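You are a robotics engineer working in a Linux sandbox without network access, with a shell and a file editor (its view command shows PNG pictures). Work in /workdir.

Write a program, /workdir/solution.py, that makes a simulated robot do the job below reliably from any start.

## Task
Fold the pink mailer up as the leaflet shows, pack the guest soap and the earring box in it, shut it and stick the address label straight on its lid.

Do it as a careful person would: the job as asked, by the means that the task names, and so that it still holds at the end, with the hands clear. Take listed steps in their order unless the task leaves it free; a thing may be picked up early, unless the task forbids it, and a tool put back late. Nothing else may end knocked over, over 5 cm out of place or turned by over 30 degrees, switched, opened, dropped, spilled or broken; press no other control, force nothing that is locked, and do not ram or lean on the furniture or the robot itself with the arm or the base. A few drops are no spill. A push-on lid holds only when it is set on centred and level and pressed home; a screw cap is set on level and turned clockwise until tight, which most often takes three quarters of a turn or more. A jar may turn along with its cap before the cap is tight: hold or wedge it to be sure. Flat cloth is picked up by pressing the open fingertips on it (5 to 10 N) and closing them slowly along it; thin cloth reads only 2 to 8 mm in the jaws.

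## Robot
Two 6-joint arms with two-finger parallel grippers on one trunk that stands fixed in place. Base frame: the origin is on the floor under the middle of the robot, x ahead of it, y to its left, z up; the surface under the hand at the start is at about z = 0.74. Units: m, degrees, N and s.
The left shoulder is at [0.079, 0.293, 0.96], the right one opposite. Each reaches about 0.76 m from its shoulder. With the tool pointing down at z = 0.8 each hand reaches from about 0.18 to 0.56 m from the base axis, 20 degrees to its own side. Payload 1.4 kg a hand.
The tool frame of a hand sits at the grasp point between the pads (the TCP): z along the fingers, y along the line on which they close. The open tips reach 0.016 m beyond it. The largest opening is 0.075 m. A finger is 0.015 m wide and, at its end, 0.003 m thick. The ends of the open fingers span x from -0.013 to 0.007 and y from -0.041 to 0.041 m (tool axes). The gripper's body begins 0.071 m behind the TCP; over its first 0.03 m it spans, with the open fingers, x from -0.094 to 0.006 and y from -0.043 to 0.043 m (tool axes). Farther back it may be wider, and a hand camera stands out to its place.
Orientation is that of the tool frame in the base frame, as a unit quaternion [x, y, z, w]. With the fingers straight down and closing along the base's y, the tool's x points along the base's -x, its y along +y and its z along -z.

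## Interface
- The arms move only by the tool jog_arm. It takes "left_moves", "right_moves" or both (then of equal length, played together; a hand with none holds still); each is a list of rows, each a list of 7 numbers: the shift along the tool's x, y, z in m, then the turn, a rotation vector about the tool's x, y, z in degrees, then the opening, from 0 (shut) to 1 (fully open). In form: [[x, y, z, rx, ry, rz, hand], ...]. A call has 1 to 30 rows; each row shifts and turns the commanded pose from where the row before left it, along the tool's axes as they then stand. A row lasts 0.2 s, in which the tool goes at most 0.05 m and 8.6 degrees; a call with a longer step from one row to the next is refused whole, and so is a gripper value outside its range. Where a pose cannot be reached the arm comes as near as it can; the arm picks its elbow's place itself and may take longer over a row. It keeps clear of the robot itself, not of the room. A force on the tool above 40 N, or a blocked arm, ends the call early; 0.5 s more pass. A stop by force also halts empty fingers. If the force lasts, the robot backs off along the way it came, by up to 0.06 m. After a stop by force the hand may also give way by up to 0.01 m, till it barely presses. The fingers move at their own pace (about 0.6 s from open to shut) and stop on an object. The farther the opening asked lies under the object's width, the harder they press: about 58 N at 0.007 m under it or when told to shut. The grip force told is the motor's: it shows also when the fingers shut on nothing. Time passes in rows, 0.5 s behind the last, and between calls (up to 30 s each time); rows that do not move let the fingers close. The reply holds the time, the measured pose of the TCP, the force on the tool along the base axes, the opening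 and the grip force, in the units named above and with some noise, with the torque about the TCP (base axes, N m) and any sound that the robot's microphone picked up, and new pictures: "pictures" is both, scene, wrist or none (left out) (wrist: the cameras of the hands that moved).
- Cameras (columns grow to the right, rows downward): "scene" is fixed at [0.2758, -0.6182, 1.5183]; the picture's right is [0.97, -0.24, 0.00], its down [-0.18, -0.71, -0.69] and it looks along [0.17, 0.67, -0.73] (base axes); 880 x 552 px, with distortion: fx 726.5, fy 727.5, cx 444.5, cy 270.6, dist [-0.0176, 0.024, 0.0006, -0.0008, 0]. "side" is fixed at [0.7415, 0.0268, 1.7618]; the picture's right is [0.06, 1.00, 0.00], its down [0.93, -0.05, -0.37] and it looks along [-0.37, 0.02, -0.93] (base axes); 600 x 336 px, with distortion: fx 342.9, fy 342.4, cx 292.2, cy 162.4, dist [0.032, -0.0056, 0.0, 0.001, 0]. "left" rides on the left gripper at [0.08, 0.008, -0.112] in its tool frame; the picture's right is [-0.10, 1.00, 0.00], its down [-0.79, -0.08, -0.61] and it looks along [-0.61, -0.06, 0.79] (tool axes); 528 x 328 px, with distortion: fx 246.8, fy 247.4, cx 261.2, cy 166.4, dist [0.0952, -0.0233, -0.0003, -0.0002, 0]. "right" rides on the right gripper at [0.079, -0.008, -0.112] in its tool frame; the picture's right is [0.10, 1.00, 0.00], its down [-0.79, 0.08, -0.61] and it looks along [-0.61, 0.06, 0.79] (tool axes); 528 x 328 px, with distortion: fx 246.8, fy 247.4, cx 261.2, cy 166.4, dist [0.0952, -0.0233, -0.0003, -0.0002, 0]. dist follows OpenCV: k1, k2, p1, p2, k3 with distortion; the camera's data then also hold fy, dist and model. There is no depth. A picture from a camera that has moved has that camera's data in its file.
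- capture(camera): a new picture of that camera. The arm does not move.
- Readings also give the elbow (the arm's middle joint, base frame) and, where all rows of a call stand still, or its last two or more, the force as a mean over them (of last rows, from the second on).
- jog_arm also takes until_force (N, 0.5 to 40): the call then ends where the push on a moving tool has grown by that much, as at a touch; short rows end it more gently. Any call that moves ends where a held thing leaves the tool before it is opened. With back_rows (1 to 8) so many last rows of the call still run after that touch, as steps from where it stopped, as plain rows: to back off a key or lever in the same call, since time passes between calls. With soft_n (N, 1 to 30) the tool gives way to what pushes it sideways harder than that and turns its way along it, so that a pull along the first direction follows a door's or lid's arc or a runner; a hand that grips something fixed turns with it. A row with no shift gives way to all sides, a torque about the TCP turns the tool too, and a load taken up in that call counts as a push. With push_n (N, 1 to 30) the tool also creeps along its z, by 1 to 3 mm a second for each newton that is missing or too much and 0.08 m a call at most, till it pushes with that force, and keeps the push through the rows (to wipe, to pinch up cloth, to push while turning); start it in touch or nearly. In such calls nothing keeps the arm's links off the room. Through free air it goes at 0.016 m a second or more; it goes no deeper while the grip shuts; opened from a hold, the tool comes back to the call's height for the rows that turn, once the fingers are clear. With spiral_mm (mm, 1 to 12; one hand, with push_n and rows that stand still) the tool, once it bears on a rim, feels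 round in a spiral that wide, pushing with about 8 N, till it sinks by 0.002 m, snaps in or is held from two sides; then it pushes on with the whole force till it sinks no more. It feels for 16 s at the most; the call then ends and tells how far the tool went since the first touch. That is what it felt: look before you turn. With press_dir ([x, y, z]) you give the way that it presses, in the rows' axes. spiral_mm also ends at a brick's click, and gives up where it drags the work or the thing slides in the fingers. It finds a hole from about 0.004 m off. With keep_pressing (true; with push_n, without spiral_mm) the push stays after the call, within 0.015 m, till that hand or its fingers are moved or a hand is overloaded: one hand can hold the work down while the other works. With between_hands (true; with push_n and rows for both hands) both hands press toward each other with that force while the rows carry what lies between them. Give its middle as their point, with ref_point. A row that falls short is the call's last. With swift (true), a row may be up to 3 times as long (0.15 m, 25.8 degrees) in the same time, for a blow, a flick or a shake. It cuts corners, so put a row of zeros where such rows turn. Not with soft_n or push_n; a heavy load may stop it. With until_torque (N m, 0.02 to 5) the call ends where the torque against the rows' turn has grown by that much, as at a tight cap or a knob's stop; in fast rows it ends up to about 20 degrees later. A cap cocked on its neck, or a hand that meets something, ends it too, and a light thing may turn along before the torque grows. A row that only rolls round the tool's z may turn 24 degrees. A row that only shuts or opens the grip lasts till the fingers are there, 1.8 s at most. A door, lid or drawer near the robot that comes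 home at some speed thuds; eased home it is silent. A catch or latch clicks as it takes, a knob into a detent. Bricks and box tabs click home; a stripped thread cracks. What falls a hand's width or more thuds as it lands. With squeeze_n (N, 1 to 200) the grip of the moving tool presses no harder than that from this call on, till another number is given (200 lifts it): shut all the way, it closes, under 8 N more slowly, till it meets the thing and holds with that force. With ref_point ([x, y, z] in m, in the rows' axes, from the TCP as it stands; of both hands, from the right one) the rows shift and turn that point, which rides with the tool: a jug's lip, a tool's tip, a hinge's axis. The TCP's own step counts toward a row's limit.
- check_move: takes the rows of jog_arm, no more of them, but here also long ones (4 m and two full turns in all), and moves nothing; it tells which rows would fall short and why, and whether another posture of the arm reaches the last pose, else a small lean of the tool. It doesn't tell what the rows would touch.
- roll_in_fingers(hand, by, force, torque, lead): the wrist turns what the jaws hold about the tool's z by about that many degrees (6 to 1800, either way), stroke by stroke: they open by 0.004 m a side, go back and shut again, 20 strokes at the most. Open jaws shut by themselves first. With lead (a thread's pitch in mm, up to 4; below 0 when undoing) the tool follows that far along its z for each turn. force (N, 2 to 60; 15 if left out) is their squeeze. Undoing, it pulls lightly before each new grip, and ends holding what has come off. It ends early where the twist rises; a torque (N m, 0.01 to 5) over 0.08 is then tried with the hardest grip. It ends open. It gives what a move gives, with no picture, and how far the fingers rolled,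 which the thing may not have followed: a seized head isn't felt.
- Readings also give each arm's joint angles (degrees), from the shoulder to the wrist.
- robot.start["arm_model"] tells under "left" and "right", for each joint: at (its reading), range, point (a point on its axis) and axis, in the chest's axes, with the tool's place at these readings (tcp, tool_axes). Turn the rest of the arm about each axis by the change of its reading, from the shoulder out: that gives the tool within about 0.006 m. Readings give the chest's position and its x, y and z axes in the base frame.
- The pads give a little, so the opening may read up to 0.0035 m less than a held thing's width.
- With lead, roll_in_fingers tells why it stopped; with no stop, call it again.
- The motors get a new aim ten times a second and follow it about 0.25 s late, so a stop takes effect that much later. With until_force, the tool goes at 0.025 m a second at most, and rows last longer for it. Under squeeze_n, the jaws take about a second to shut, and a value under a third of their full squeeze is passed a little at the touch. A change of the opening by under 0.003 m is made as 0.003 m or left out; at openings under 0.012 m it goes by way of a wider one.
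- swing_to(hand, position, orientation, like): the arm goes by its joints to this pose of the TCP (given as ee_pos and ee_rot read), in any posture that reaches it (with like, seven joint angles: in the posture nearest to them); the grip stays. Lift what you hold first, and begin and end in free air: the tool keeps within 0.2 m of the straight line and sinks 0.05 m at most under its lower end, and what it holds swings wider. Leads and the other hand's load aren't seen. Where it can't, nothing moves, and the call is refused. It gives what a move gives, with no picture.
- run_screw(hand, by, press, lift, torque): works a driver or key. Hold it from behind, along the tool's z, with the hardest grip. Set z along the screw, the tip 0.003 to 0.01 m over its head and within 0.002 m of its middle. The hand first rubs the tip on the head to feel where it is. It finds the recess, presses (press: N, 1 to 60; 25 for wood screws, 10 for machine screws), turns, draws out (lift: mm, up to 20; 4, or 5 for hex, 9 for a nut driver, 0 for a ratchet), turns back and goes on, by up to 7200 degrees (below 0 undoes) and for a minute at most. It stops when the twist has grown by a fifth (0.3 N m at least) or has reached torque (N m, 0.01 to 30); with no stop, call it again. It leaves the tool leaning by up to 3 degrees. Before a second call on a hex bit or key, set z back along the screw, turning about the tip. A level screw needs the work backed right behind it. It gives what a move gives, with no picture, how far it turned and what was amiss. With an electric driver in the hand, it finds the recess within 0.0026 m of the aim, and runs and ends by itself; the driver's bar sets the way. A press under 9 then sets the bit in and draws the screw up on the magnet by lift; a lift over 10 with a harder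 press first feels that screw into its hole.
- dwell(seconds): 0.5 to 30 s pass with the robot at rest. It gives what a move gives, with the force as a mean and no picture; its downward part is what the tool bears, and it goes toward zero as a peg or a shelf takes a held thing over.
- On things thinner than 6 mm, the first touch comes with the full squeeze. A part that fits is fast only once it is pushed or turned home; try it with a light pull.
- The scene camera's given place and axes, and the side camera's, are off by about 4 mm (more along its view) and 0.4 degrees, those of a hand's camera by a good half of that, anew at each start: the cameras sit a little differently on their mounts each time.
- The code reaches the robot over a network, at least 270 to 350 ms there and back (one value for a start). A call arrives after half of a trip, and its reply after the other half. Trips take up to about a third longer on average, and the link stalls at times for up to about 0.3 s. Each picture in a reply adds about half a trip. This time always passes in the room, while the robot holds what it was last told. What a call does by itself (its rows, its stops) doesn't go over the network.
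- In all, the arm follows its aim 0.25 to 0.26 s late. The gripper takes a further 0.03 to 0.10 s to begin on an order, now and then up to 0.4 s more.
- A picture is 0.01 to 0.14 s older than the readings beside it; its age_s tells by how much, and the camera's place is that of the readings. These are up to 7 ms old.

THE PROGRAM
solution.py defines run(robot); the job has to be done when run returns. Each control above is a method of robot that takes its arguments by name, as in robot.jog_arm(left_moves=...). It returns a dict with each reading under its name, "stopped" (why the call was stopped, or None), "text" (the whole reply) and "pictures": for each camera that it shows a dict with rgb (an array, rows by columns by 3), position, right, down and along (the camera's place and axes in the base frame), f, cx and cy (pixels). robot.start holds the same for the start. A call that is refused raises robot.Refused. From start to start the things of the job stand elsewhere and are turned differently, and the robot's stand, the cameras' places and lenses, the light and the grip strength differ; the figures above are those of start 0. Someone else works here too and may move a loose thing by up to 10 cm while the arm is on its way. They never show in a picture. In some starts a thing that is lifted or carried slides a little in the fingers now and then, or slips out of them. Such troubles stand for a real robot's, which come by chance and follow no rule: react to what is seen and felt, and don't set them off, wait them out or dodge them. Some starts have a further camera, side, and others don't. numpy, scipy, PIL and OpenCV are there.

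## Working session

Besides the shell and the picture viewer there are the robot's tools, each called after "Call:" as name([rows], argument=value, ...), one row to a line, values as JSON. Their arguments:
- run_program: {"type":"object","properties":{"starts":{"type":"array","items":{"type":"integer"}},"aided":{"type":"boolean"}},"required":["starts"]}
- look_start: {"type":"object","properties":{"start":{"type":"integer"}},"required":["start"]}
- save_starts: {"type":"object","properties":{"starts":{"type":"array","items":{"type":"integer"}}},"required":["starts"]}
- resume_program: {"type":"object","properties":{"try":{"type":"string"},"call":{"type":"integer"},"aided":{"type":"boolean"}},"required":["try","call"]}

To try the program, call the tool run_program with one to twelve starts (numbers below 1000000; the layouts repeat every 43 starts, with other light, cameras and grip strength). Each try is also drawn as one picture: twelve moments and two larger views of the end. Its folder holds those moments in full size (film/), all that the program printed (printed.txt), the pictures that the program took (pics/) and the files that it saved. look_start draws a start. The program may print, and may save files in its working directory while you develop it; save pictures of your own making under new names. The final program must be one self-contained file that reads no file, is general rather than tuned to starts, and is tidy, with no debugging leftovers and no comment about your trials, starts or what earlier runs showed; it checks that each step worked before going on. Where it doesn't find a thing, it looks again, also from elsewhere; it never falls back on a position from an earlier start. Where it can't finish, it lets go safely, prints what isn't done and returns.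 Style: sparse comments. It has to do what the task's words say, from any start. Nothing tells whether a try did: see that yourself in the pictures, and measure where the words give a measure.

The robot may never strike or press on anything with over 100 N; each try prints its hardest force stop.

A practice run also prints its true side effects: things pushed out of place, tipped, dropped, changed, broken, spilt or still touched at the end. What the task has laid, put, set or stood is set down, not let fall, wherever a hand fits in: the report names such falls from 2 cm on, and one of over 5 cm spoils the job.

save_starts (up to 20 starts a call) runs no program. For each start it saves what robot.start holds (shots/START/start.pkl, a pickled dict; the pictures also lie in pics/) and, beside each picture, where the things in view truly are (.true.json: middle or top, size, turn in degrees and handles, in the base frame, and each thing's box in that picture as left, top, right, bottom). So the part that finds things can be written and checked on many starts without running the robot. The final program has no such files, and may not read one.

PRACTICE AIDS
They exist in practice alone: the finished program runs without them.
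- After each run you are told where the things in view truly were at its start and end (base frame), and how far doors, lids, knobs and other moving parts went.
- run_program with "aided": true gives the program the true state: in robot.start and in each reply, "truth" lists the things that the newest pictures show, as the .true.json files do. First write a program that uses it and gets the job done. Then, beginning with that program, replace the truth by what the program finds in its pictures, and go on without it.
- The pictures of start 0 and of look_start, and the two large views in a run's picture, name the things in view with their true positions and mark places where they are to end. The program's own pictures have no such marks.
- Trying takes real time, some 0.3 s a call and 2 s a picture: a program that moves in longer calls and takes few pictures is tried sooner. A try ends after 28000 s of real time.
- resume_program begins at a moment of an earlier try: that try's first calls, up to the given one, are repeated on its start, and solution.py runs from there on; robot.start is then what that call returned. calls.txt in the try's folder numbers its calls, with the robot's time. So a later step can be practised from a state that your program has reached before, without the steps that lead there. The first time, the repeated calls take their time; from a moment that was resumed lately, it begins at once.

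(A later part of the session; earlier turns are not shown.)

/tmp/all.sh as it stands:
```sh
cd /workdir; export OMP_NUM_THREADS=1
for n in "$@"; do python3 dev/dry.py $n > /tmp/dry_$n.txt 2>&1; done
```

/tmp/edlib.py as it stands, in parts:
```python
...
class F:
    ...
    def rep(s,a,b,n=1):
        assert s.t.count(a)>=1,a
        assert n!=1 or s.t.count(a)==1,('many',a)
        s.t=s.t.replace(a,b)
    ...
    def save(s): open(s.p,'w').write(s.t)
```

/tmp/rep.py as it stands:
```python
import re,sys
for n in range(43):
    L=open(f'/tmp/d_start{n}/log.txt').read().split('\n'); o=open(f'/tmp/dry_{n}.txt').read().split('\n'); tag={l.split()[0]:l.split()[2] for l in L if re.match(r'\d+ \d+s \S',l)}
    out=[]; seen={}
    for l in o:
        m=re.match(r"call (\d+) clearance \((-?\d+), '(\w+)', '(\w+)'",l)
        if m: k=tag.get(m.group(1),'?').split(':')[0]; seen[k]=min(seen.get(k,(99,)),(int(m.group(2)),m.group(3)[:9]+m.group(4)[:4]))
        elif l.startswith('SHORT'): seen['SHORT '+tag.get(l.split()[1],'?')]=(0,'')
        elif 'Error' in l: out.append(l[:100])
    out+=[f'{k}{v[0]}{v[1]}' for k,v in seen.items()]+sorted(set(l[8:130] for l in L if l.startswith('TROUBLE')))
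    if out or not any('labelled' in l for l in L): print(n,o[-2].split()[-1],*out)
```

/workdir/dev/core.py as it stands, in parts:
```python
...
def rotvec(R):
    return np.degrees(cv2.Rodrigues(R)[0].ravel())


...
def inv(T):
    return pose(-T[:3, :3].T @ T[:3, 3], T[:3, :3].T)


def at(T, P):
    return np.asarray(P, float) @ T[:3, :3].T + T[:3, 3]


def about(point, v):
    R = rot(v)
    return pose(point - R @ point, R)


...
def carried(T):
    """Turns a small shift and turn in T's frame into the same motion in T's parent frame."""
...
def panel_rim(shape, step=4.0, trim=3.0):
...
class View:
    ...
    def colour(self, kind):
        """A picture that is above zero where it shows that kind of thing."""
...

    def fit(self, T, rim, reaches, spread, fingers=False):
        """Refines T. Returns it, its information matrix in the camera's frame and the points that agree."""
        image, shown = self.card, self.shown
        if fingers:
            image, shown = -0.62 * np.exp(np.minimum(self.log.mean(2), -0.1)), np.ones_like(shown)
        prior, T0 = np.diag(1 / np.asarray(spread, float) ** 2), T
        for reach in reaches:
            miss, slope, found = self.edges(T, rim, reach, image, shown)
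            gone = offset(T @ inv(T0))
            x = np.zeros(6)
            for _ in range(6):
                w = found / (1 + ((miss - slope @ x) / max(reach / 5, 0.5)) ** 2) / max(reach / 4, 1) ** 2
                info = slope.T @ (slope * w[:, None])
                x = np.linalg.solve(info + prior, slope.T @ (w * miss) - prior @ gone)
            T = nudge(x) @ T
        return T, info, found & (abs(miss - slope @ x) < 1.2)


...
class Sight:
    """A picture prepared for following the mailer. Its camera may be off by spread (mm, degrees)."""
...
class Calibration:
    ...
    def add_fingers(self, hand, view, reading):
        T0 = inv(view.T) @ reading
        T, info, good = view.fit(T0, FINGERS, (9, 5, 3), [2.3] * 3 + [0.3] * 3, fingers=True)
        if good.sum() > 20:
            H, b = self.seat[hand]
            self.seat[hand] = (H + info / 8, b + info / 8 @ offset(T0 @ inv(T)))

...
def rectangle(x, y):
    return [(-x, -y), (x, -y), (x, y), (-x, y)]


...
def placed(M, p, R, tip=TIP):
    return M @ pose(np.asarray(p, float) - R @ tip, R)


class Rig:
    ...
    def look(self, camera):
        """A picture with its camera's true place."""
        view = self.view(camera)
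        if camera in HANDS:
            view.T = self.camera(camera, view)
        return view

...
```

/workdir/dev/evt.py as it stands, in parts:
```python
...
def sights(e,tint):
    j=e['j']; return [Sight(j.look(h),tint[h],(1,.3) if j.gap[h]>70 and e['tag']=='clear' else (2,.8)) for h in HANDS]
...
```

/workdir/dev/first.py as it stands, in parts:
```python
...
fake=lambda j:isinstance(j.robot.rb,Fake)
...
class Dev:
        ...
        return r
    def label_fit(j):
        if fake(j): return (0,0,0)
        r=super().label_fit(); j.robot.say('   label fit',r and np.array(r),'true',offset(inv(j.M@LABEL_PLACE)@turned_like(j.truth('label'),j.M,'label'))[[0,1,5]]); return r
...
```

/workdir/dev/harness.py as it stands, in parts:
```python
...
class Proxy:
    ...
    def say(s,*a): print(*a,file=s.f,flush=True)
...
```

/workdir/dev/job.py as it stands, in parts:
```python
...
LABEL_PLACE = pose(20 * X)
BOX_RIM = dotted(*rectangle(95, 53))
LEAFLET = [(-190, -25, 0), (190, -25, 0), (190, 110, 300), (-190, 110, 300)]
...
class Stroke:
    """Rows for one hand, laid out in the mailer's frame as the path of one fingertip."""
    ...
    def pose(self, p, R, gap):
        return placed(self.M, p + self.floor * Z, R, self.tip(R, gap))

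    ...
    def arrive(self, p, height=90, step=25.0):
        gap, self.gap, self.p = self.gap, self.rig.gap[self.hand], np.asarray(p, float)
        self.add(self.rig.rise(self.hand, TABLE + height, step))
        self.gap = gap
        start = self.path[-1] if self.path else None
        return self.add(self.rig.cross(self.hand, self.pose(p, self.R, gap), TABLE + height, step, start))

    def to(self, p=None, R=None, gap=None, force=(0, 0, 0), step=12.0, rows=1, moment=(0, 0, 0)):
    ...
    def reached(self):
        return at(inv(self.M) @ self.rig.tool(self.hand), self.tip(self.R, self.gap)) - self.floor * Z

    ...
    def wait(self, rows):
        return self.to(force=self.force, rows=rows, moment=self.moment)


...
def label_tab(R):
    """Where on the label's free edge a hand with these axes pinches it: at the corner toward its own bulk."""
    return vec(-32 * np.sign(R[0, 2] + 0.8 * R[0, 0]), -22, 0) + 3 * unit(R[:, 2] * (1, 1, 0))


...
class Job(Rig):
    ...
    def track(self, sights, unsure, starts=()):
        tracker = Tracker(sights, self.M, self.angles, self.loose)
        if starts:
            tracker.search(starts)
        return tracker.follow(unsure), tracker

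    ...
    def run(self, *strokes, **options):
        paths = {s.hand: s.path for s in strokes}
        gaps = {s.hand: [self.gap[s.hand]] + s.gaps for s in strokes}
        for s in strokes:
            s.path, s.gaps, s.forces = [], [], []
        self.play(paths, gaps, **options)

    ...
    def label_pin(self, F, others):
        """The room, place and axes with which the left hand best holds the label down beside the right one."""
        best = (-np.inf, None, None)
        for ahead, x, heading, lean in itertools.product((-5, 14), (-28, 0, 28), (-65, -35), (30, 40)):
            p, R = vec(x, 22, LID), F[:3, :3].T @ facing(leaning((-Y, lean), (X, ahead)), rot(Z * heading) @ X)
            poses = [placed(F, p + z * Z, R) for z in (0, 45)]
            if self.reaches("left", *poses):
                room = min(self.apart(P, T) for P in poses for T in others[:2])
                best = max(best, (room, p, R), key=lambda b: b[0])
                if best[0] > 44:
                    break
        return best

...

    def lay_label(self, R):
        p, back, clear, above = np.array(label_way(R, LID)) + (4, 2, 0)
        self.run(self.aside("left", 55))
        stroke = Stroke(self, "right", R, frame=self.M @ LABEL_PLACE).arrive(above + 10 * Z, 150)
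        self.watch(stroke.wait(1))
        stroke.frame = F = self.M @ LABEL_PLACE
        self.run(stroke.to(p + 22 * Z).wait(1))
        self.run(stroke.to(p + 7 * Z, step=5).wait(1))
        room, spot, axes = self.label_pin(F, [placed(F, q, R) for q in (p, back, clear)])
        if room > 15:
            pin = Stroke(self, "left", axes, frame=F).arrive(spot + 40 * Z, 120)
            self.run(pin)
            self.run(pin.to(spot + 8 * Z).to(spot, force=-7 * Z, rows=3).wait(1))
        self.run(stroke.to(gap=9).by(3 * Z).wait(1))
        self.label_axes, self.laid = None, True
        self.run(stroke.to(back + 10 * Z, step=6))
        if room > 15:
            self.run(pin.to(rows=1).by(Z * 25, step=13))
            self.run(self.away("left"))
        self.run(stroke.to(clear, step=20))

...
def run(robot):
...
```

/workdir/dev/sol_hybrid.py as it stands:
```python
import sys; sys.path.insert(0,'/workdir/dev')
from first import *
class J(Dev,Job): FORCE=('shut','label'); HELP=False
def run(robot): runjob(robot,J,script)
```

View /workdir/out/a.png

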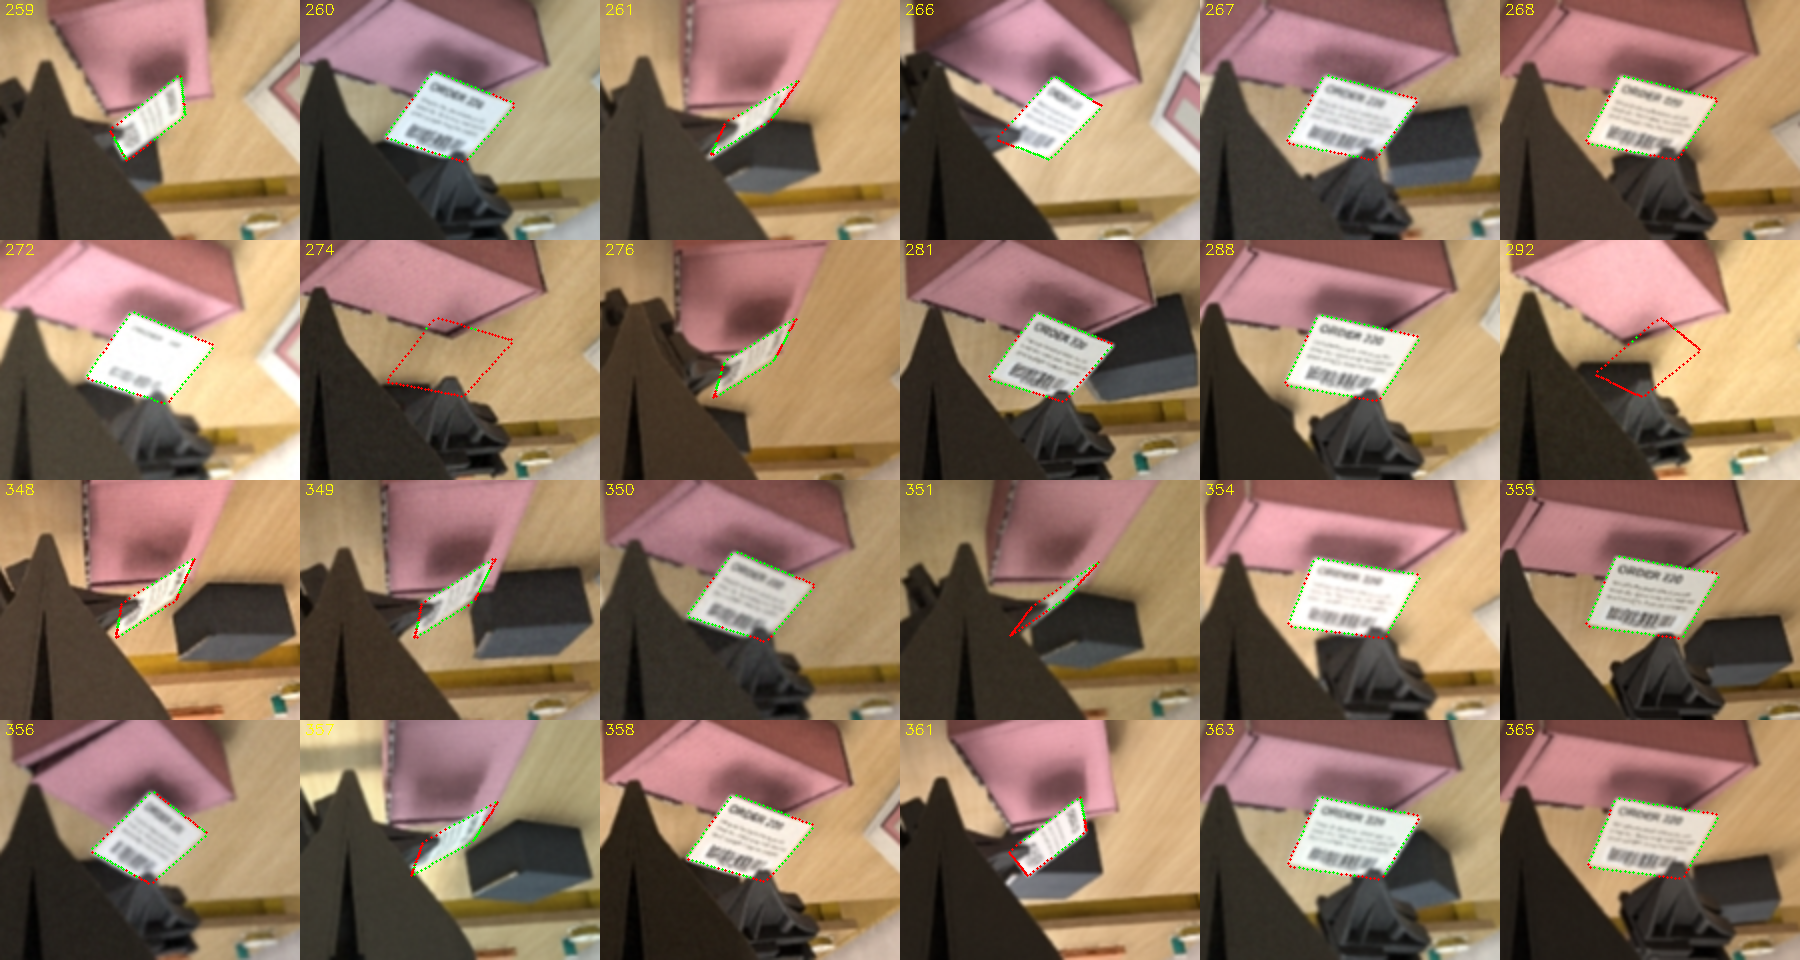

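```bash
cd /workdir; cat /tmp/edlib.py; python3 - <<'E'
import sys; sys.path.insert(0,'/tmp')
from edlib import *
c=F('core.py')
c.rep('''    def fit(self, T, rim, reaches, spread, fingers=False):
        """Refines T. Returns it, its information matrix in the camera's frame and the points that agree."""
        image, shown = self.card, self.shown
        if fingers:
            image, shown = -0.62 * np.exp(np.minimum(self.log.mean(2), -0.1)), np.ones_like(shown)
        prior, T0 = np.diag(1 / np.asarray(spread, float) ** 2), T
''','''    def fit(self, T, rim, reaches, spread, kind="card"):
        """Refines T. Returns it, its information matrix in the camera's frame and the points that agree."""
        image, shown, motions = self.card, self.shown, np.diag(spread)
        if kind == "fingers":
            image, shown = -0.62 * np.exp(np.minimum(self.log.mean(2), -0.1)), np.ones_like(shown)
        elif kind == "label":
            image, shown, motions = self.colour(kind), np.clip((self.light + 0.85) / 0.2, 0, 1), carried(T) @ motions
        prior, T0 = np.linalg.inv(motions @ motions.T), T
''')
c.rep('[2.3] * 3 + [0.3] * 3, fingers=True)','[2.3] * 3 + [0.3] * 3, "fingers")')
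c.save()
j=F('job.py')
j.rep('''BOX_RIM =''','''LABEL_RIM = panel_rim(rectangle(45, 33)) * (1, 1, 0)
BOX_RIM =''')
j.rep('''            poses = [placed(F, p + z * Z, R) for z in (0, 45)]
''','''            poses = [placed(F, p + z * Z, R) for z in (0, 50)]
''')
j.rep('''    def lay_label(self, R):
''','''    def label_miss(self, R, height):
        """How far the label will land from its place, as the left hand sees it hang over the lid."""
        view, tab = self.look("left"), label_tab(R)
        share, tracker = self.track([Sight(view, (2, 0.8))], ())
        place = inv(tracker.sights[0].T) @ tracker.M @ LABEL_PLACE
        hanging = pose(height * Z) @ about(tab, -29 * X)
        T, _, good = view.fit(place @ hanging, LABEL_RIM, (22, 16, 10, 6, 4, 3), (5, 5, 3, 3, 3, 1.5), "label")
        miss = at(inv(place) @ T, tab) - tab - (-3, 4, 0)
        self.seen_label = share, good.sum(), miss, rotvec((inv(place) @ T)[:3, :3])
        return np.clip(miss * (0.5, 1, 0), -11, 11) * (share > 0.5 and good.sum() > 25)

    def lay_label(self, R):
''')
j.rep('''        self.run(stroke.to(p + 22 * Z).wait(1))
        self.run(stroke.to(p + 7 * Z, step=5).wait(1))
        room, spot, axes = self.label_pin(F, [placed(F, q, R) for q in (p, back, clear)])
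        if room > 15:
            pin = Stroke(self, "left", axes, frame=F).arrive(spot + 40 * Z, 120)
            self.run(pin)
            self.run(pin.to(spot + 8 * Z).to(spot, force=-7 * Z, rows=3).wait(1))
''','''        self.run(stroke.to(p + 34 * Z).wait(1))
        room, spot, axes = self.label_pin(F, [placed(F, q, R) for q in (p, back, clear)])
        if room > 15:
            pin = Stroke(self, "left", axes, frame=F).arrive(spot + 58 * Z, 125)
            self.run(pin.wait(1), pictures="wrist")
            stroke.frame = F @ pose(-self.label_miss(R, stroke.reached()[2]))
        self.run(stroke.to(rows=2).to(p + 22 * Z).wait(1))
        self.run(stroke.to(p + 7 * Z, step=5).wait(1))
        if room > 15:
            self.run(pin.to(spot + 8 * Z).to(spot, force=-7 * Z, rows=3).wait(1))
''')
j.save()
f=F('first.py')
f.rep('''    def label_fit(j):
''','''    def label_miss(j,R,h):
        if fake(j): return np.zeros(3)
        r=super().label_miss(R,h); j.robot.say('   label miss',r,h,*j.seen_label); return r
    def label_fit(j):
''')
f.save()
E
grep -n "fingers=True" dev/*.py | grep -v ctx | grep -v final | cut -c1-100
cp dev/sol_hybrid.py solution.py; time (sh /tmp/all.sh $(seq 0 2 42) & sh /tmp/all.sh $(seq 1 2 41); wait); python3 /tmp/rep.py
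```

```text
import re
class F:
    def __init__(s,p): s.p='/workdir/dev/'+p; s.t=open(s.p).read()
    def rep(s,a,b,n=1):
        assert s.t.count(a)>=1,a
        assert n!=1 or s.t.count(a)==1,('many',a)
        s.t=s.t.replace(a,b)
    def body(s,name,new):
        m=re.search(r'    def '+name+r'\(.*?(?=\n    def |\n\nclass |\n\ndef |\Z)',s.t,re.S); assert m,name
        s.t=s.t[:m.start()]+new.strip('\n')+('\n' if new.strip() else '')+s.t[m.end()+(0 if new.strip() else 1):]
    def save(s): open(s.p,'w').write(s.t)
5 545 fold_back_ear23bodyfing
6 545 slide23rightcamFEED
7 606 slide23rightcamFEED watch22rightcamFEED
9 622 watch19rightbodyFEED slide19rightbodyFEED
13 562 slide21rightcamFEED watch22rightcamFEED
16 589 slide20rightcamFEED
19 589 slide20rightcamFEED watch20rightcamFEED
23 582 lay_label19rightbodyFEED
24 602 slide19rightcamFEED watch20rightcamFEED
26 609 slide23rightcamFEED watch23rightcamFEED
29 599 lay_label22rightbodyFEED
30 578 watch18righttipLEAF slide16righttipLEAF
34 620 watch22rightcamFEED slide20rightcamFEED
35 591 slide21rightcamFEED watch20rightcamFEED
40 606 slide23rightcamFEED lay_label20rightbodyFEED
real	4m51.678s
user	9m20.148s
sys	0m5.455s
```

Call:
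run_program(starts=[345,346,352,366,367,368,369,370,372,373,375,399], aided=true)

```text
start 345: the program ran to its end; ended at 860 s after 276 calls; force stops 3, the hardest at 86 N; side effects: none; picture: runs/072_start345/film.png
truly, at the start (base frame, m): pink mailer middle [0.285, -0.018, 0.741], turned -102.0 degrees; guest soap middle [0.574, 0.233, 0.749], turned 175.0 degrees; pink mailer inside top [0.289, -0.018, 0.743], turned -102.0 degrees; earring box middle [0.431, 0.361, 0.749], turned 165.0 degrees; address label middle [0.378, -0.335, 0.815], turned -123.0 degrees; pink mailer left inner wall middle [0.323, 0.169, 0.741], turned to -0.0 degrees (shut 90.0, open 0.0); pink mailer front wall middle [0.205, -0.001, 0.741], turned to 0.0 degrees (shut 90.0, open 0.0); pink mailer left wall top middle [0.317, 0.137, 0.741], turned to -0.0 degrees (shut 90.0, open 0.0); pink mailer right outer wall middle [0.26, -0.139, 0.741], turned to -0.0 degrees (shut 90.0, open 0.0); pink mailer right front ear middle [0.183, -0.111, 0.741], turned to -0.0 degrees (shut 90.0, open 0.0); pink mailer left outer wall middle [0.31, 0.104, 0.741], turned to -0.0 degrees (shut 90.0, open 0.0); pink mailer back wall middle [0.365, -0.034, 0.741], turned to -0.0 degrees (shut 90.0, open 0.0); pink mailer left back ear middle [0.386, 0.076, 0.741], turned to 0.0 degrees (shut 90.0, open 0.0); pink mailer right wall top middle [0.253, -0.172, 0.741], turned to -0.0 degrees (shut 90.0, open 0.0); pink mailer right back ear middle [0.341, -0.144, 0.741], turned to 0.0 degrees (shut 90.0, open 0.0); pink mailer left front ear middle [0.229, 0.109, 0.741], turned to -0.0 degrees (shut 90.0, open 0.0)
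truly, at the end (base frame, m): pink mailer middle [0.452, -0.016, 0.741], turned -81.0 degrees; guest soap middle [0.447, 0.024, 0.752], turned -169.0 degrees; earring box middle [0.46, -0.038, 0.752], turned -171.0 degrees; address label middle [0.455, -0.037, 0.802], turned -81.0 degrees; pink mailer left wall top middle [0.437, 0.074, 0.803], turned to 81.1 degrees (shut 90.0, open 0.0); pink mailer left outer wall middle [0.437, 0.077, 0.772], turned to 89.6 degrees (shut 90.0, open 0.0); pink mailer left front ear middle [0.408, 0.069, 0.771], turned to 89.5 degrees (shut 90.0, open 0.0); pink mailer right wall top middle [0.466, -0.105, 0.802], turned to 93.5 degrees (shut 90.0, open 0.0); pink mailer left inner wall middle [0.438, 0.07, 0.774], turned to 98.2 degrees (shut 90.0, open 0.0); pink mailer left lid wing middle [0.441, 0.061, 0.778], turned to 102.2 degrees (shut 90.0, open 0.0); pink mailer left back ear middle [0.465, 0.078, 0.77], turned to 89.5 degrees (shut 90.0, open 0.0); pink mailer right front ear middle [0.437, -0.109, 0.771], turned to 89.4 degrees (shut 90.0, open 0.0); pink mailer right outer wall middle [0.466, -0.108, 0.772], turned to 89.6 degrees (shut 90.0, open 0.0); pink mailer right lid wing middle [0.465, -0.091, 0.778], turned to 103.2 degrees (shut 90.0, open 0.0); pink mailer right inner wall middle [0.465, -0.101, 0.772], turned to 85.9 degrees (shut 90.0, open 0.0); label feeder middle [0.42, -0.362, 0.777], turned -123.0 degrees
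truly, parts that move: pink mailer left inner wall turns from 90 (shut) to 0 (open) degrees: -0 at the start, -0 to 110.3 on the way, 98.2 at the end; pink mailer front wall turns from 90 (shut) to 0 (open) degrees: 0 at the start, 0 to 151.3 on the way, 89.3 at the end; pink mailer left wall top turns from 90 (shut) to 0 (open) degrees: -0 at the start, -0 to 98.9 on the way, 81.1 at the end; pink mailer right outer wall turns from 90 (shut) to 0 (open) degrees: -0 at the start, -0 to 90.4 on the way, 89.6 at the end; pink mailer right front ear turns from 90 (shut) to 0 (open) degrees: -0 at the start, -46.2 to 172 on the way, 89.4 at the end; pink mailer left outer wall turns from 90 (shut) to 0 (open) degrees: -0 at the start, -0 to 90.4 on the way, 89.6 at the end; pink mailer back wall turns from 90 (shut) to 0 (open) degrees: -0 at the start, -0 to 92.3 on the way, 91.2 at the end; pink mailer left back ear turns from 90 (shut) to 0 (open) degrees: 0 at the start, 0 to 172 on the way, 89.5 at the end

start 346: the program ran to its end; ended at 757 s after 245 calls; force stops 0; side effects: none; picture: runs/072_start346/film.png
truly, at the start (base frame, m): pink mailer middle [0.342, 0.098, 0.741], turned -135.0 degrees; guest soap middle [0.487, 0.348, 0.749], turned 20.0 degrees; pink mailer inside top [0.345, 0.095, 0.743], turned -135.0 degrees; earring box middle [0.309, 0.302, 0.749], turned -20.0 degrees; address label middle [0.377, -0.407, 0.815], turned -60.0 degrees; pink mailer left front ear middle [0.364, 0.234, 0.741], turned to -0.0 degrees (shut 90.0, open 0.0); pink mailer right back ear middle [0.32, -0.039, 0.741], turned to 0.0 degrees (shut 90.0, open 0.0); pink mailer right wall top middle [0.231, -0.015, 0.741], turned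 to -0.0 degrees (shut 90.0, open 0.0); pink mailer right inner wall middle [0.208, -0.038, 0.741], turned to -0.0 degrees (shut 90.0, open 0.0); pink mailer right outer wall middle [0.255, 0.009, 0.741], turned to -0.0 degrees (shut 90.0, open 0.0); pink mailer front wall middle [0.284, 0.155, 0.741], turned to 0.0 degrees (shut 90.0, open 0.0); pink mailer right lid wing middle [0.384, -0.091, 0.741], turned to 0.0 degrees (shut 90.0, open 0.0); pink mailer left outer wall middle [0.429, 0.186, 0.741], turned to -0.0 degrees (shut 90.0, open 0.0); pink mailer left wall top middle [0.453, 0.21, 0.741], turned to -0.0 degrees (shut 90.0, open 0.0); pink mailer right front ear middle [0.206, 0.074, 0.741], turned to -0.0 degrees (shut 90.0, open 0.0); pink mailer left inner wall middle [0.476, 0.233, 0.741], turned to -0.0 degrees (shut 90.0, open 0.0)
truly, at the end (base frame, m): pink mailer middle [0.418, 0.008, 0.741], turned -42.0 degrees; earring box middle [0.446, 0.001, 0.752], turned 138.0 degrees; address label middle [0.434, -0.005, 0.802], turned -41.0 degrees; pink mailer left wall top middle [0.351, 0.068, 0.803], turned to 82.5 degrees (shut 90.0, open 0.0); pink mailer left back ear middle [0.37, 0.089, 0.77], turned to 89.5 degrees (shut 90.0, open 0.0); pink mailer left outer wall middle [0.348, 0.07, 0.772], turned to 89.6 degrees (shut 90.0, open 0.0); pink mailer left lid wing middle [0.361, 0.06, 0.778], turned to 101.9 degrees (shut 90.0, open 0.0); pink mailer left inner wall middle [0.354, 0.065, 0.774], turned to 96.8 degrees (shut 90.0, open 0.0); pink mailer left front ear middle [0.332, 0.046, 0.771], turned to 89.6 degrees (shut 90.0, open 0.0); pink mailer front wall middle [0.384, -0.031, 0.772], turned to 89.2 degrees (shut 90.0, open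 0.0); pink mailer tuck flap middle [0.386, -0.029, 0.771], turned to 88.1 degrees (shut 90.0, open 0.0); pink mailer right wall top middle [0.486, -0.052, 0.802], turned to 93.3 degrees (shut 90.0, open 0.0); pink mailer right front ear middle [0.466, -0.074, 0.771], turned to 89.7 degrees (shut 90.0, open 0.0); pink mailer lid middle [0.419, 0.008, 0.8], turned to 91.5 degrees (shut 90.0, open 0.0); pink mailer right lid wing middle [0.477, -0.042, 0.778], turned to 103.1 degrees (shut 90.0, open 0.0); pink mailer back wall middle [0.452, 0.046, 0.772], turned to 91.2 degrees (shut 90.0, open 0.0)
truly, parts that move: pink mailer left front ear turns from 90 (shut) to 0 (open) degrees: -0 at the start, -23.2 to 172 on the way, 89.6 at the end; pink mailer right back ear turns from 90 (shut) to 0 (open) degrees: 0 at the start, 0 to 172 on the way, 89.5 at the end; pink mailer right wall top turns from 90 (shut) to 0 (open) degrees: -0 at the start, -0 to 99 on the way, 93.3 at the end; pink mailer right inner wall turns from 90 (shut) to 0 (open) degrees: -0 at the start, -0 to 108.6 on the way, 86 at the end; pink mailer right outer wall turns from 90 (shut) to 0 (open) degrees: -0 at the start, -0 to 90.4 on the way, 89.6 at the end; pink mailer front wall turns from 90 (shut) to 0 (open) degrees: 0 at the start, 0 to 144.7 on the way, 89.2 at the end; pink mailer right lid wing turns from 90 (shut) to 0 (open) degrees: 0 at the start, -1.5 to 172 on the way, 103.1 at the end; pink mailer left outer wall turns from 90 (shut) to 0 (open) degrees: -0 at the start, -0 to 90.4 on the way, 89.6 at the end

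start 352: the program ran to its end; ended at 944 s after 305 calls; force stops 0; side effects: none; picture: runs/072_start352/film.png
truly, at the start (base frame, m): pink mailer middle [0.346, -0.045, 0.741], turned 111.0 degrees; guest soap middle [0.435, 0.188, 0.749], turned 100.0 degrees; pink mailer inside top [0.342, -0.047, 0.743], turned 111.0 degrees; earring box middle [0.292, 0.264, 0.749], turned 130.0 degrees; address label middle [0.271, -0.424, 0.815], turned -118.0 degrees; pink mailer right wall top middle [0.29, 0.102, 0.741], turned to -0.0 degrees (shut 90.0, open 0.0); pink mailer right outer wall middle [0.302, 0.07, 0.741], turned to -0.0 degrees (shut 90.0, open 0.0); pink mailer right inner wall middle [0.278, 0.133, 0.741], turned to -0.0 degrees (shut 90.0, open 0.0); pink mailer right back ear middle [0.231, 0.031, 0.741], turned to 0.0 degrees (shut 90.0, open 0.0); pink mailer right front ear middle [0.381, 0.088, 0.741], turned to -0.0 degrees (shut 90.0, open 0.0); pink mailer left back ear middle [0.311, -0.179, 0.741], turned to 0.0 degrees (shut 90.0, open 0.0); pink mailer right lid wing middle [0.157, -0.006, 0.741], turned to 0.0 degrees (shut 90.0, open 0.0); pink mailer left lid wing middle [0.231, -0.201, 0.741], turned to 0.0 degrees (shut 90.0, open 0.0); pink mailer back wall middle [0.269, -0.075, 0.741], turned to -0.0 degrees (shut 90.0, open 0.0); pink mailer left outer wall middle [0.39, -0.161, 0.741], turned to -0.0 degrees (shut 90.0, open 0.0); pink mailer front wall middle [0.422, -0.016, 0.741], turned to 0.0 degrees (shut 90.0, open 0.0)
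truly, at the end (base frame, m): pink mailer middle [0.475, 0.005, 0.741], turned -55.0 degrees; guest soap middle [0.457, 0.04, 0.752], turned -143.0 degrees; address label middle [0.49, -0.022, 0.802], turned -49.0 degrees; pink mailer left wall top middle [0.423, 0.078, 0.803], turned to 78.8 degrees (shut 90.0, open 0.0); pink mailer left back ear middle [0.447, 0.095, 0.77], turned to 89.5 degrees (shut 90.0, open 0.0); pink mailer left outer wall middle [0.422, 0.081, 0.772], turned to 89.7 degrees (shut 90.0, open 0.0); pink mailer left inner wall middle [0.426, 0.075, 0.774], turned to 100.4 degrees (shut 90.0, open 0.0); pink mailer left lid wing middle [0.432, 0.069, 0.778], turned to 102.1 degrees (shut 90.0, open 0.0); pink mailer left front ear middle [0.4, 0.062, 0.771], turned to 89.6 degrees (shut 90.0, open 0.0); pink mailer right wall top middle [0.527, -0.069, 0.802], turned to 93.3 degrees (shut 90.0, open 0.0); pink mailer right front ear middle [0.503, -0.086, 0.771], turned to 89.6 degrees (shut 90.0, open 0.0); pink mailer front wall middle [0.433, -0.025, 0.772], turned to 89.2 degrees (shut 90.0, open 0.0); pink mailer tuck flap middle [0.435, -0.023, 0.771], turned to 88.1 degrees (shut 90.0, open 0.0); pink mailer right lid wing middle [0.521, -0.058, 0.778], turned to 103.1 degrees (shut 90.0, open 0.0); pink mailer right outer wall middle [0.529, -0.072, 0.772], turned to 89.6 degrees (shut 90.0, open 0.0); pink mailer right inner wall middle [0.525, -0.066, 0.772], turned to 86.0 degrees (shut 90.0, open 0.0)
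truly, parts that move: pink mailer right wall top turns from 90 (shut) to 0 (open) degrees: -0 at the start, -0 to 98.7 on the way, 93.3 at the end; pink mailer right outer wall turns from 90 (shut) to 0 (open) degrees: -0 at the start, -0 to 90.5 on the way, 89.6 at the end; pink mailer right inner wall turns from 90 (shut) to 0 (open) degrees: -0 at the start, -0 to 109.7 on the way, 86 at the end; pink mailer right back ear turns from 90 (shut) to 0 (open) degrees: 0 at the start, 0 to 172 on the way, 89.5 at the end; pink mailer right front ear turns from 90 (shut) to 0 (open) degrees: -0 at the start, -53.1 to 172 on the way, 89.6 at the end; pink mailer left back ear turns from 90 (shut) to 0 (open) degrees: 0 at the start, 0 to 172 on the way, 89.5 at the end; pink mailer right lid wing turns from 90 (shut) to 0 (open) degrees: 0 at the start, -1 to 172 on the way, 103.1 at the end; pink mailer left lid wing turns from 90 (shut) to 0 (open) degrees: 0 at the start, -0.1 to 172 on the way, 102.1 at the end

start 366: the program ran to its end; ended at 768 s after 239 calls; force stops 0; side effects: none; picture: runs/072_start366/film.png
truly, at the start (base frame, m): pink mailer middle [0.379, 0.215, 0.741], turned -107.0 degrees; guest soap middle [0.428, 0.495, 0.749], turned 147.0 degrees; pink mailer inside top [0.383, 0.214, 0.743], turned -107.0 degrees; earring box middle [0.252, 0.423, 0.749], turned -30.0 degrees; address label middle [0.513, -0.212, 0.815], turned -98.0 degrees; pink mailer right inner wall middle [0.324, 0.033, 0.741], turned to -0.0 degrees (shut 90.0, open 0.0); pink mailer right wall top middle [0.333, 0.064, 0.741], turned to -0.0 degrees (shut 90.0, open 0.0); pink mailer right outer wall middle [0.343, 0.097, 0.741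], turned to -0.0 degrees (shut 90.0, open 0.0); pink mailer right front ear middle [0.269, 0.131, 0.741], turned to -0.0 degrees (shut 90.0, open 0.0); pink mailer right back ear middle [0.423, 0.084, 0.741], turned to 0.0 degrees (shut 90.0, open 0.0); pink mailer front wall middle [0.301, 0.239, 0.741], turned to 0.0 degrees (shut 90.0, open 0.0); pink mailer left front ear middle [0.335, 0.346, 0.741], turned to -0.0 degrees (shut 90.0, open 0.0); pink mailer left outer wall middle [0.415, 0.334, 0.741], turned to -0.0 degrees (shut 90.0, open 0.0); pink mailer right lid wing middle [0.504, 0.068, 0.741], turned to 0.0 degrees (shut 90.0, open 0.0); pink mailer left wall top middle [0.425, 0.366, 0.741], turned to -0.0 degrees (shut 90.0, open 0.0); pink mailer left inner wall middle [0.435, 0.398, 0.741], turned to -0.0 degrees (shut 90.0, open 0.0)
truly, at the end (base frame, m): pink mailer middle [0.457, 0.051, 0.741], turned -89.0 degrees; guest soap middle [0.457, 0.087, 0.752], turned -177.0 degrees; earring box middle [0.463, 0.025, 0.752], turned -90.0 degrees; address label middle [0.459, 0.024, 0.802], turned -88.0 degrees; pink mailer right wall top middle [0.458, -0.039, 0.802], turned to 93.5 degrees (shut 90.0, open 0.0); pink mailer left wall top middle [0.457, 0.142, 0.803], turned to 81.5 degrees (shut 90.0, open 0.0); pink mailer right front ear middle [0.429, -0.039, 0.771], turned to 89.5 degrees (shut 90.0, open 0.0); pink mailer right outer wall middle [0.458, -0.042, 0.772], turned to 89.6 degrees (shut 90.0, open 0.0); pink mailer left front ear middle [0.427, 0.141, 0.771], turned to 89.5 degrees (shut 90.0, open 0.0); pink mailer right inner wall middle [0.458, -0.035, 0.772], turned to 85.8 degrees (shut 90.0, open 0.0); pink mailer right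 lid wing middle [0.46, -0.026, 0.778], turned to 103.2 degrees (shut 90.0, open 0.0); pink mailer left outer wall middle [0.457, 0.145, 0.772], turned to 89.6 degrees (shut 90.0, open 0.0); pink mailer left inner wall middle [0.457, 0.138, 0.774], turned to 97.8 degrees (shut 90.0, open 0.0); pink mailer left lid wing middle [0.458, 0.129, 0.778], turned to 102.2 degrees (shut 90.0, open 0.0); pink mailer left back ear middle [0.485, 0.142, 0.77], turned to 89.5 degrees (shut 90.0, open 0.0); pink mailer lid middle [0.458, 0.051, 0.8], turned to 91.5 degrees (shut 90.0, open 0.0)
truly, parts that move: pink mailer right inner wall turns from 90 (shut) to 0 (open) degrees: -0 at the start, -0 to 110 on the way, 85.8 at the end; pink mailer right wall top turns from 90 (shut) to 0 (open) degrees: -0 at the start, -0 to 98.5 on the way, 93.5 at the end; pink mailer right outer wall turns from 90 (shut) to 0 (open) degrees: -0 at the start, -0 to 90.5 on the way, 89.6 at the end; pink mailer right front ear turns from 90 (shut) to 0 (open) degrees: -0 at the start, -28.9 to 172 on the way, 89.5 at the end; pink mailer right back ear turns from 90 (shut) to 0 (open) degrees: 0 at the start, 0 to 172 on the way, 89.5 at the end; pink mailer front wall turns from 90 (shut) to 0 (open) degrees: 0 at the start, 0 to 147.2 on the way, 89.3 at the end; pink mailer left front ear turns from 90 (shut) to 0 (open) degrees: -0 at the start, -28.9 to 172 on the way, 89.5 at the end; pink mailer left outer wall turns from 90 (shut) to 0 (open) degrees: -0 at the start, -0 to 90.4 on the way, 89.6 at the end

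start 367: the program ran to its end; ended at 816 s after 254 calls; force stops 1, the hardest at 40 N; side effects: none; picture: runs/072_start367/film.png
truly, at the start (base frame, m): pink mailer middle [0.394, 0.061, 0.741], turned 21.0 degrees; guest soap middle [0.36, 0.441, 0.749], turned 79.0 degrees; pink mailer inside top [0.393, 0.065, 0.743], turned 21.0 degrees; earring box middle [0.266, 0.471, 0.749], turned -45.0 degrees; address label middle [0.511, -0.209, 0.815], turned -68.0 degrees; pink mailer tuck flap middle [0.307, 0.284, 0.741], turned to -0.0 degrees (shut 90.0, open 0.0); pink mailer lid middle [0.335, 0.213, 0.741], turned to -0.0 degrees (shut 90.0, open 0.0); pink mailer left lid wing middle [0.238, 0.175, 0.741], turned to 0.0 degrees (shut 90.0, open 0.0); pink mailer right lid wing middle [0.432, 0.251, 0.741], turned to 0.0 degrees (shut 90.0, open 0.0); pink mailer back wall middle [0.364, 0.138, 0.741], turned to -0.0 degrees (shut 90.0, open 0.0); pink mailer left back ear middle [0.26, 0.095, 0.741], turned to 0.0 degrees (shut 90.0, open 0.0); pink mailer right back ear middle [0.47, 0.177, 0.741], turned to 0.0 degrees (shut 90.0, open 0.0); pink mailer left outer wall middle [0.279, 0.016, 0.741], turned to -0.0 degrees (shut 90.0, open 0.0); pink mailer left wall top middle [0.247, 0.004, 0.741], turned to -0.0 degrees (shut 90.0, open 0.0); pink mailer right outer wall middle [0.51, 0.107, 0.741], turned to -0.0 degrees (shut 90.0, open 0.0); pink mailer left inner wall middle [0.217, -0.008, 0.741], turned to -0.0 degrees (shut 90.0, open 0.0)
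truly, at the end (base frame, m): pink mailer middle [0.415, 0.006, 0.741], turned -43.0 degrees; guest soap middle [0.395, 0.032, 0.752], turned 49.0 degrees; pink mailer inside top [0.418, 0.009, 0.743], turned -43.0 degrees; earring box middle [0.442, -0.011, 0.752], turned -130.0 degrees; address label middle [0.432, -0.007, 0.802], turned -45.0 degrees; pink mailer left wall top middle [0.349, 0.068, 0.803], turned to 81.1 degrees (shut 90.0, open 0.0); pink mailer left back ear middle [0.368, 0.089, 0.77], turned to 89.5 degrees (shut 90.0, open 0.0); pink mailer left outer wall middle [0.347, 0.07, 0.772], turned to 89.6 degrees (shut 90.0, open 0.0); pink mailer left inner wall middle [0.352, 0.065, 0.774], turned to 98.2 degrees (shut 90.0, open 0.0); pink mailer left lid wing middle [0.359, 0.06, 0.778], turned to 102.0 degrees (shut 90.0, open 0.0); pink mailer left front ear middle [0.329, 0.047, 0.771], turned to 89.6 degrees (shut 90.0, open 0.0); pink mailer front wall middle [0.379, -0.032, 0.772], turned to 89.2 degrees (shut 90.0, open 0.0); pink mailer tuck flap middle [0.381, -0.029, 0.771], turned to 88.1 degrees (shut 90.0, open 0.0); pink mailer right wall top middle [0.481, -0.055, 0.802], turned to 93.0 degrees (shut 90.0, open 0.0); pink mailer right front ear middle [0.46, -0.077, 0.771], turned to 89.5 degrees (shut 90.0, open 0.0); pink mailer lid middle [0.415, 0.006, 0.8], turned to 91.5 degrees (shut 90.0, open 0.0)
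truly, parts that move: pink mailer tuck flap turns from 90 (shut) to 0 (open) degrees: -0 at the start, -0 to 120.1 on the way, 88.1 at the end; pink mailer lid turns from 90 (shut) to 0 (open) degrees: -0 at the start, -3.9 to 91.5 on the way, 91.5 at the end; pink mailer left lid wing turns from 90 (shut) to 0 (open) degrees: 0 at the start, 0 to 172 on the way, 102 at the end; pink mailer right lid wing turns from 90 (shut) to 0 (open) degrees: 0 at the start, -1 to 172 on the way, 103 at the end; pink mailer back wall turns from 90 (shut) to 0 (open) degrees: -0 at the start, -0 to 92.7 on the way, 91.2 at the end; pink mailer left back ear turns from 90 (shut) to 0 (open) degrees: 0 at the start, 0 to 172 on the way, 89.5 at the end; pink mailer right back ear turns from 90 (shut) to 0 (open) degrees: 0 at the start, 0 to 172 on the way, 89.5 at the end; pink mailer left outer wall turns from 90 (shut) to 0 (open) degrees: -0 at the start, -0 to 90.5 on the way, 89.6 at the end

start 368: the program ran to its end; ended at 819 s after 250 calls; force stops 0; side effects: none; picture: runs/072_start368/film.png
truly, at the start (base frame, m): pink mailer middle [0.471, -0.206, 0.741], turned -14.0 degrees; guest soap middle [0.408, 0.128, 0.749], turned 31.0 degrees; pink mailer inside top [0.472, -0.202, 0.743], turned -14.0 degrees; earring box middle [0.626, 0.135, 0.749], turned 71.0 degrees; address label middle [0.423, -0.399, 0.815], turned -107.0 degrees; pink mailer left front ear middle [0.342, -0.256, 0.741], turned to -0.0 degrees (shut 90.0, open 0.0); label feeder middle [0.471, -0.414, 0.777], turned -107.0 degrees; pink mailer front wall middle [0.45, -0.285, 0.741], turned to 0.0 degrees (shut 90.0, open 0.0); pink mailer left lid wing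 middle [0.41, -0.023, 0.741], turned to 0.0 degrees (shut 90.0, open 0.0); pink mailer left outer wall middle [0.35, -0.175, 0.741], turned to -0.0 degrees (shut 90.0, open 0.0); pink mailer left back ear middle [0.382, -0.1, 0.741], turned to 0.0 degrees (shut 90.0, open 0.0); pink mailer left wall top middle [0.318, -0.167, 0.741], turned to -0.0 degrees (shut 90.0, open 0.0); pink mailer left inner wall middle [0.286, -0.159, 0.741], turned to -0.0 degrees (shut 90.0, open 0.0); pink mailer right front ear middle [0.559, -0.312, 0.741], turned to -0.0 degrees (shut 90.0, open 0.0); pink mailer lid middle [0.511, -0.049, 0.741], turned to -0.0 degrees (shut 90.0, open 0.0); pink mailer back wall middle [0.491, -0.127, 0.741], turned to -0.0 degrees (shut 90.0, open 0.0)
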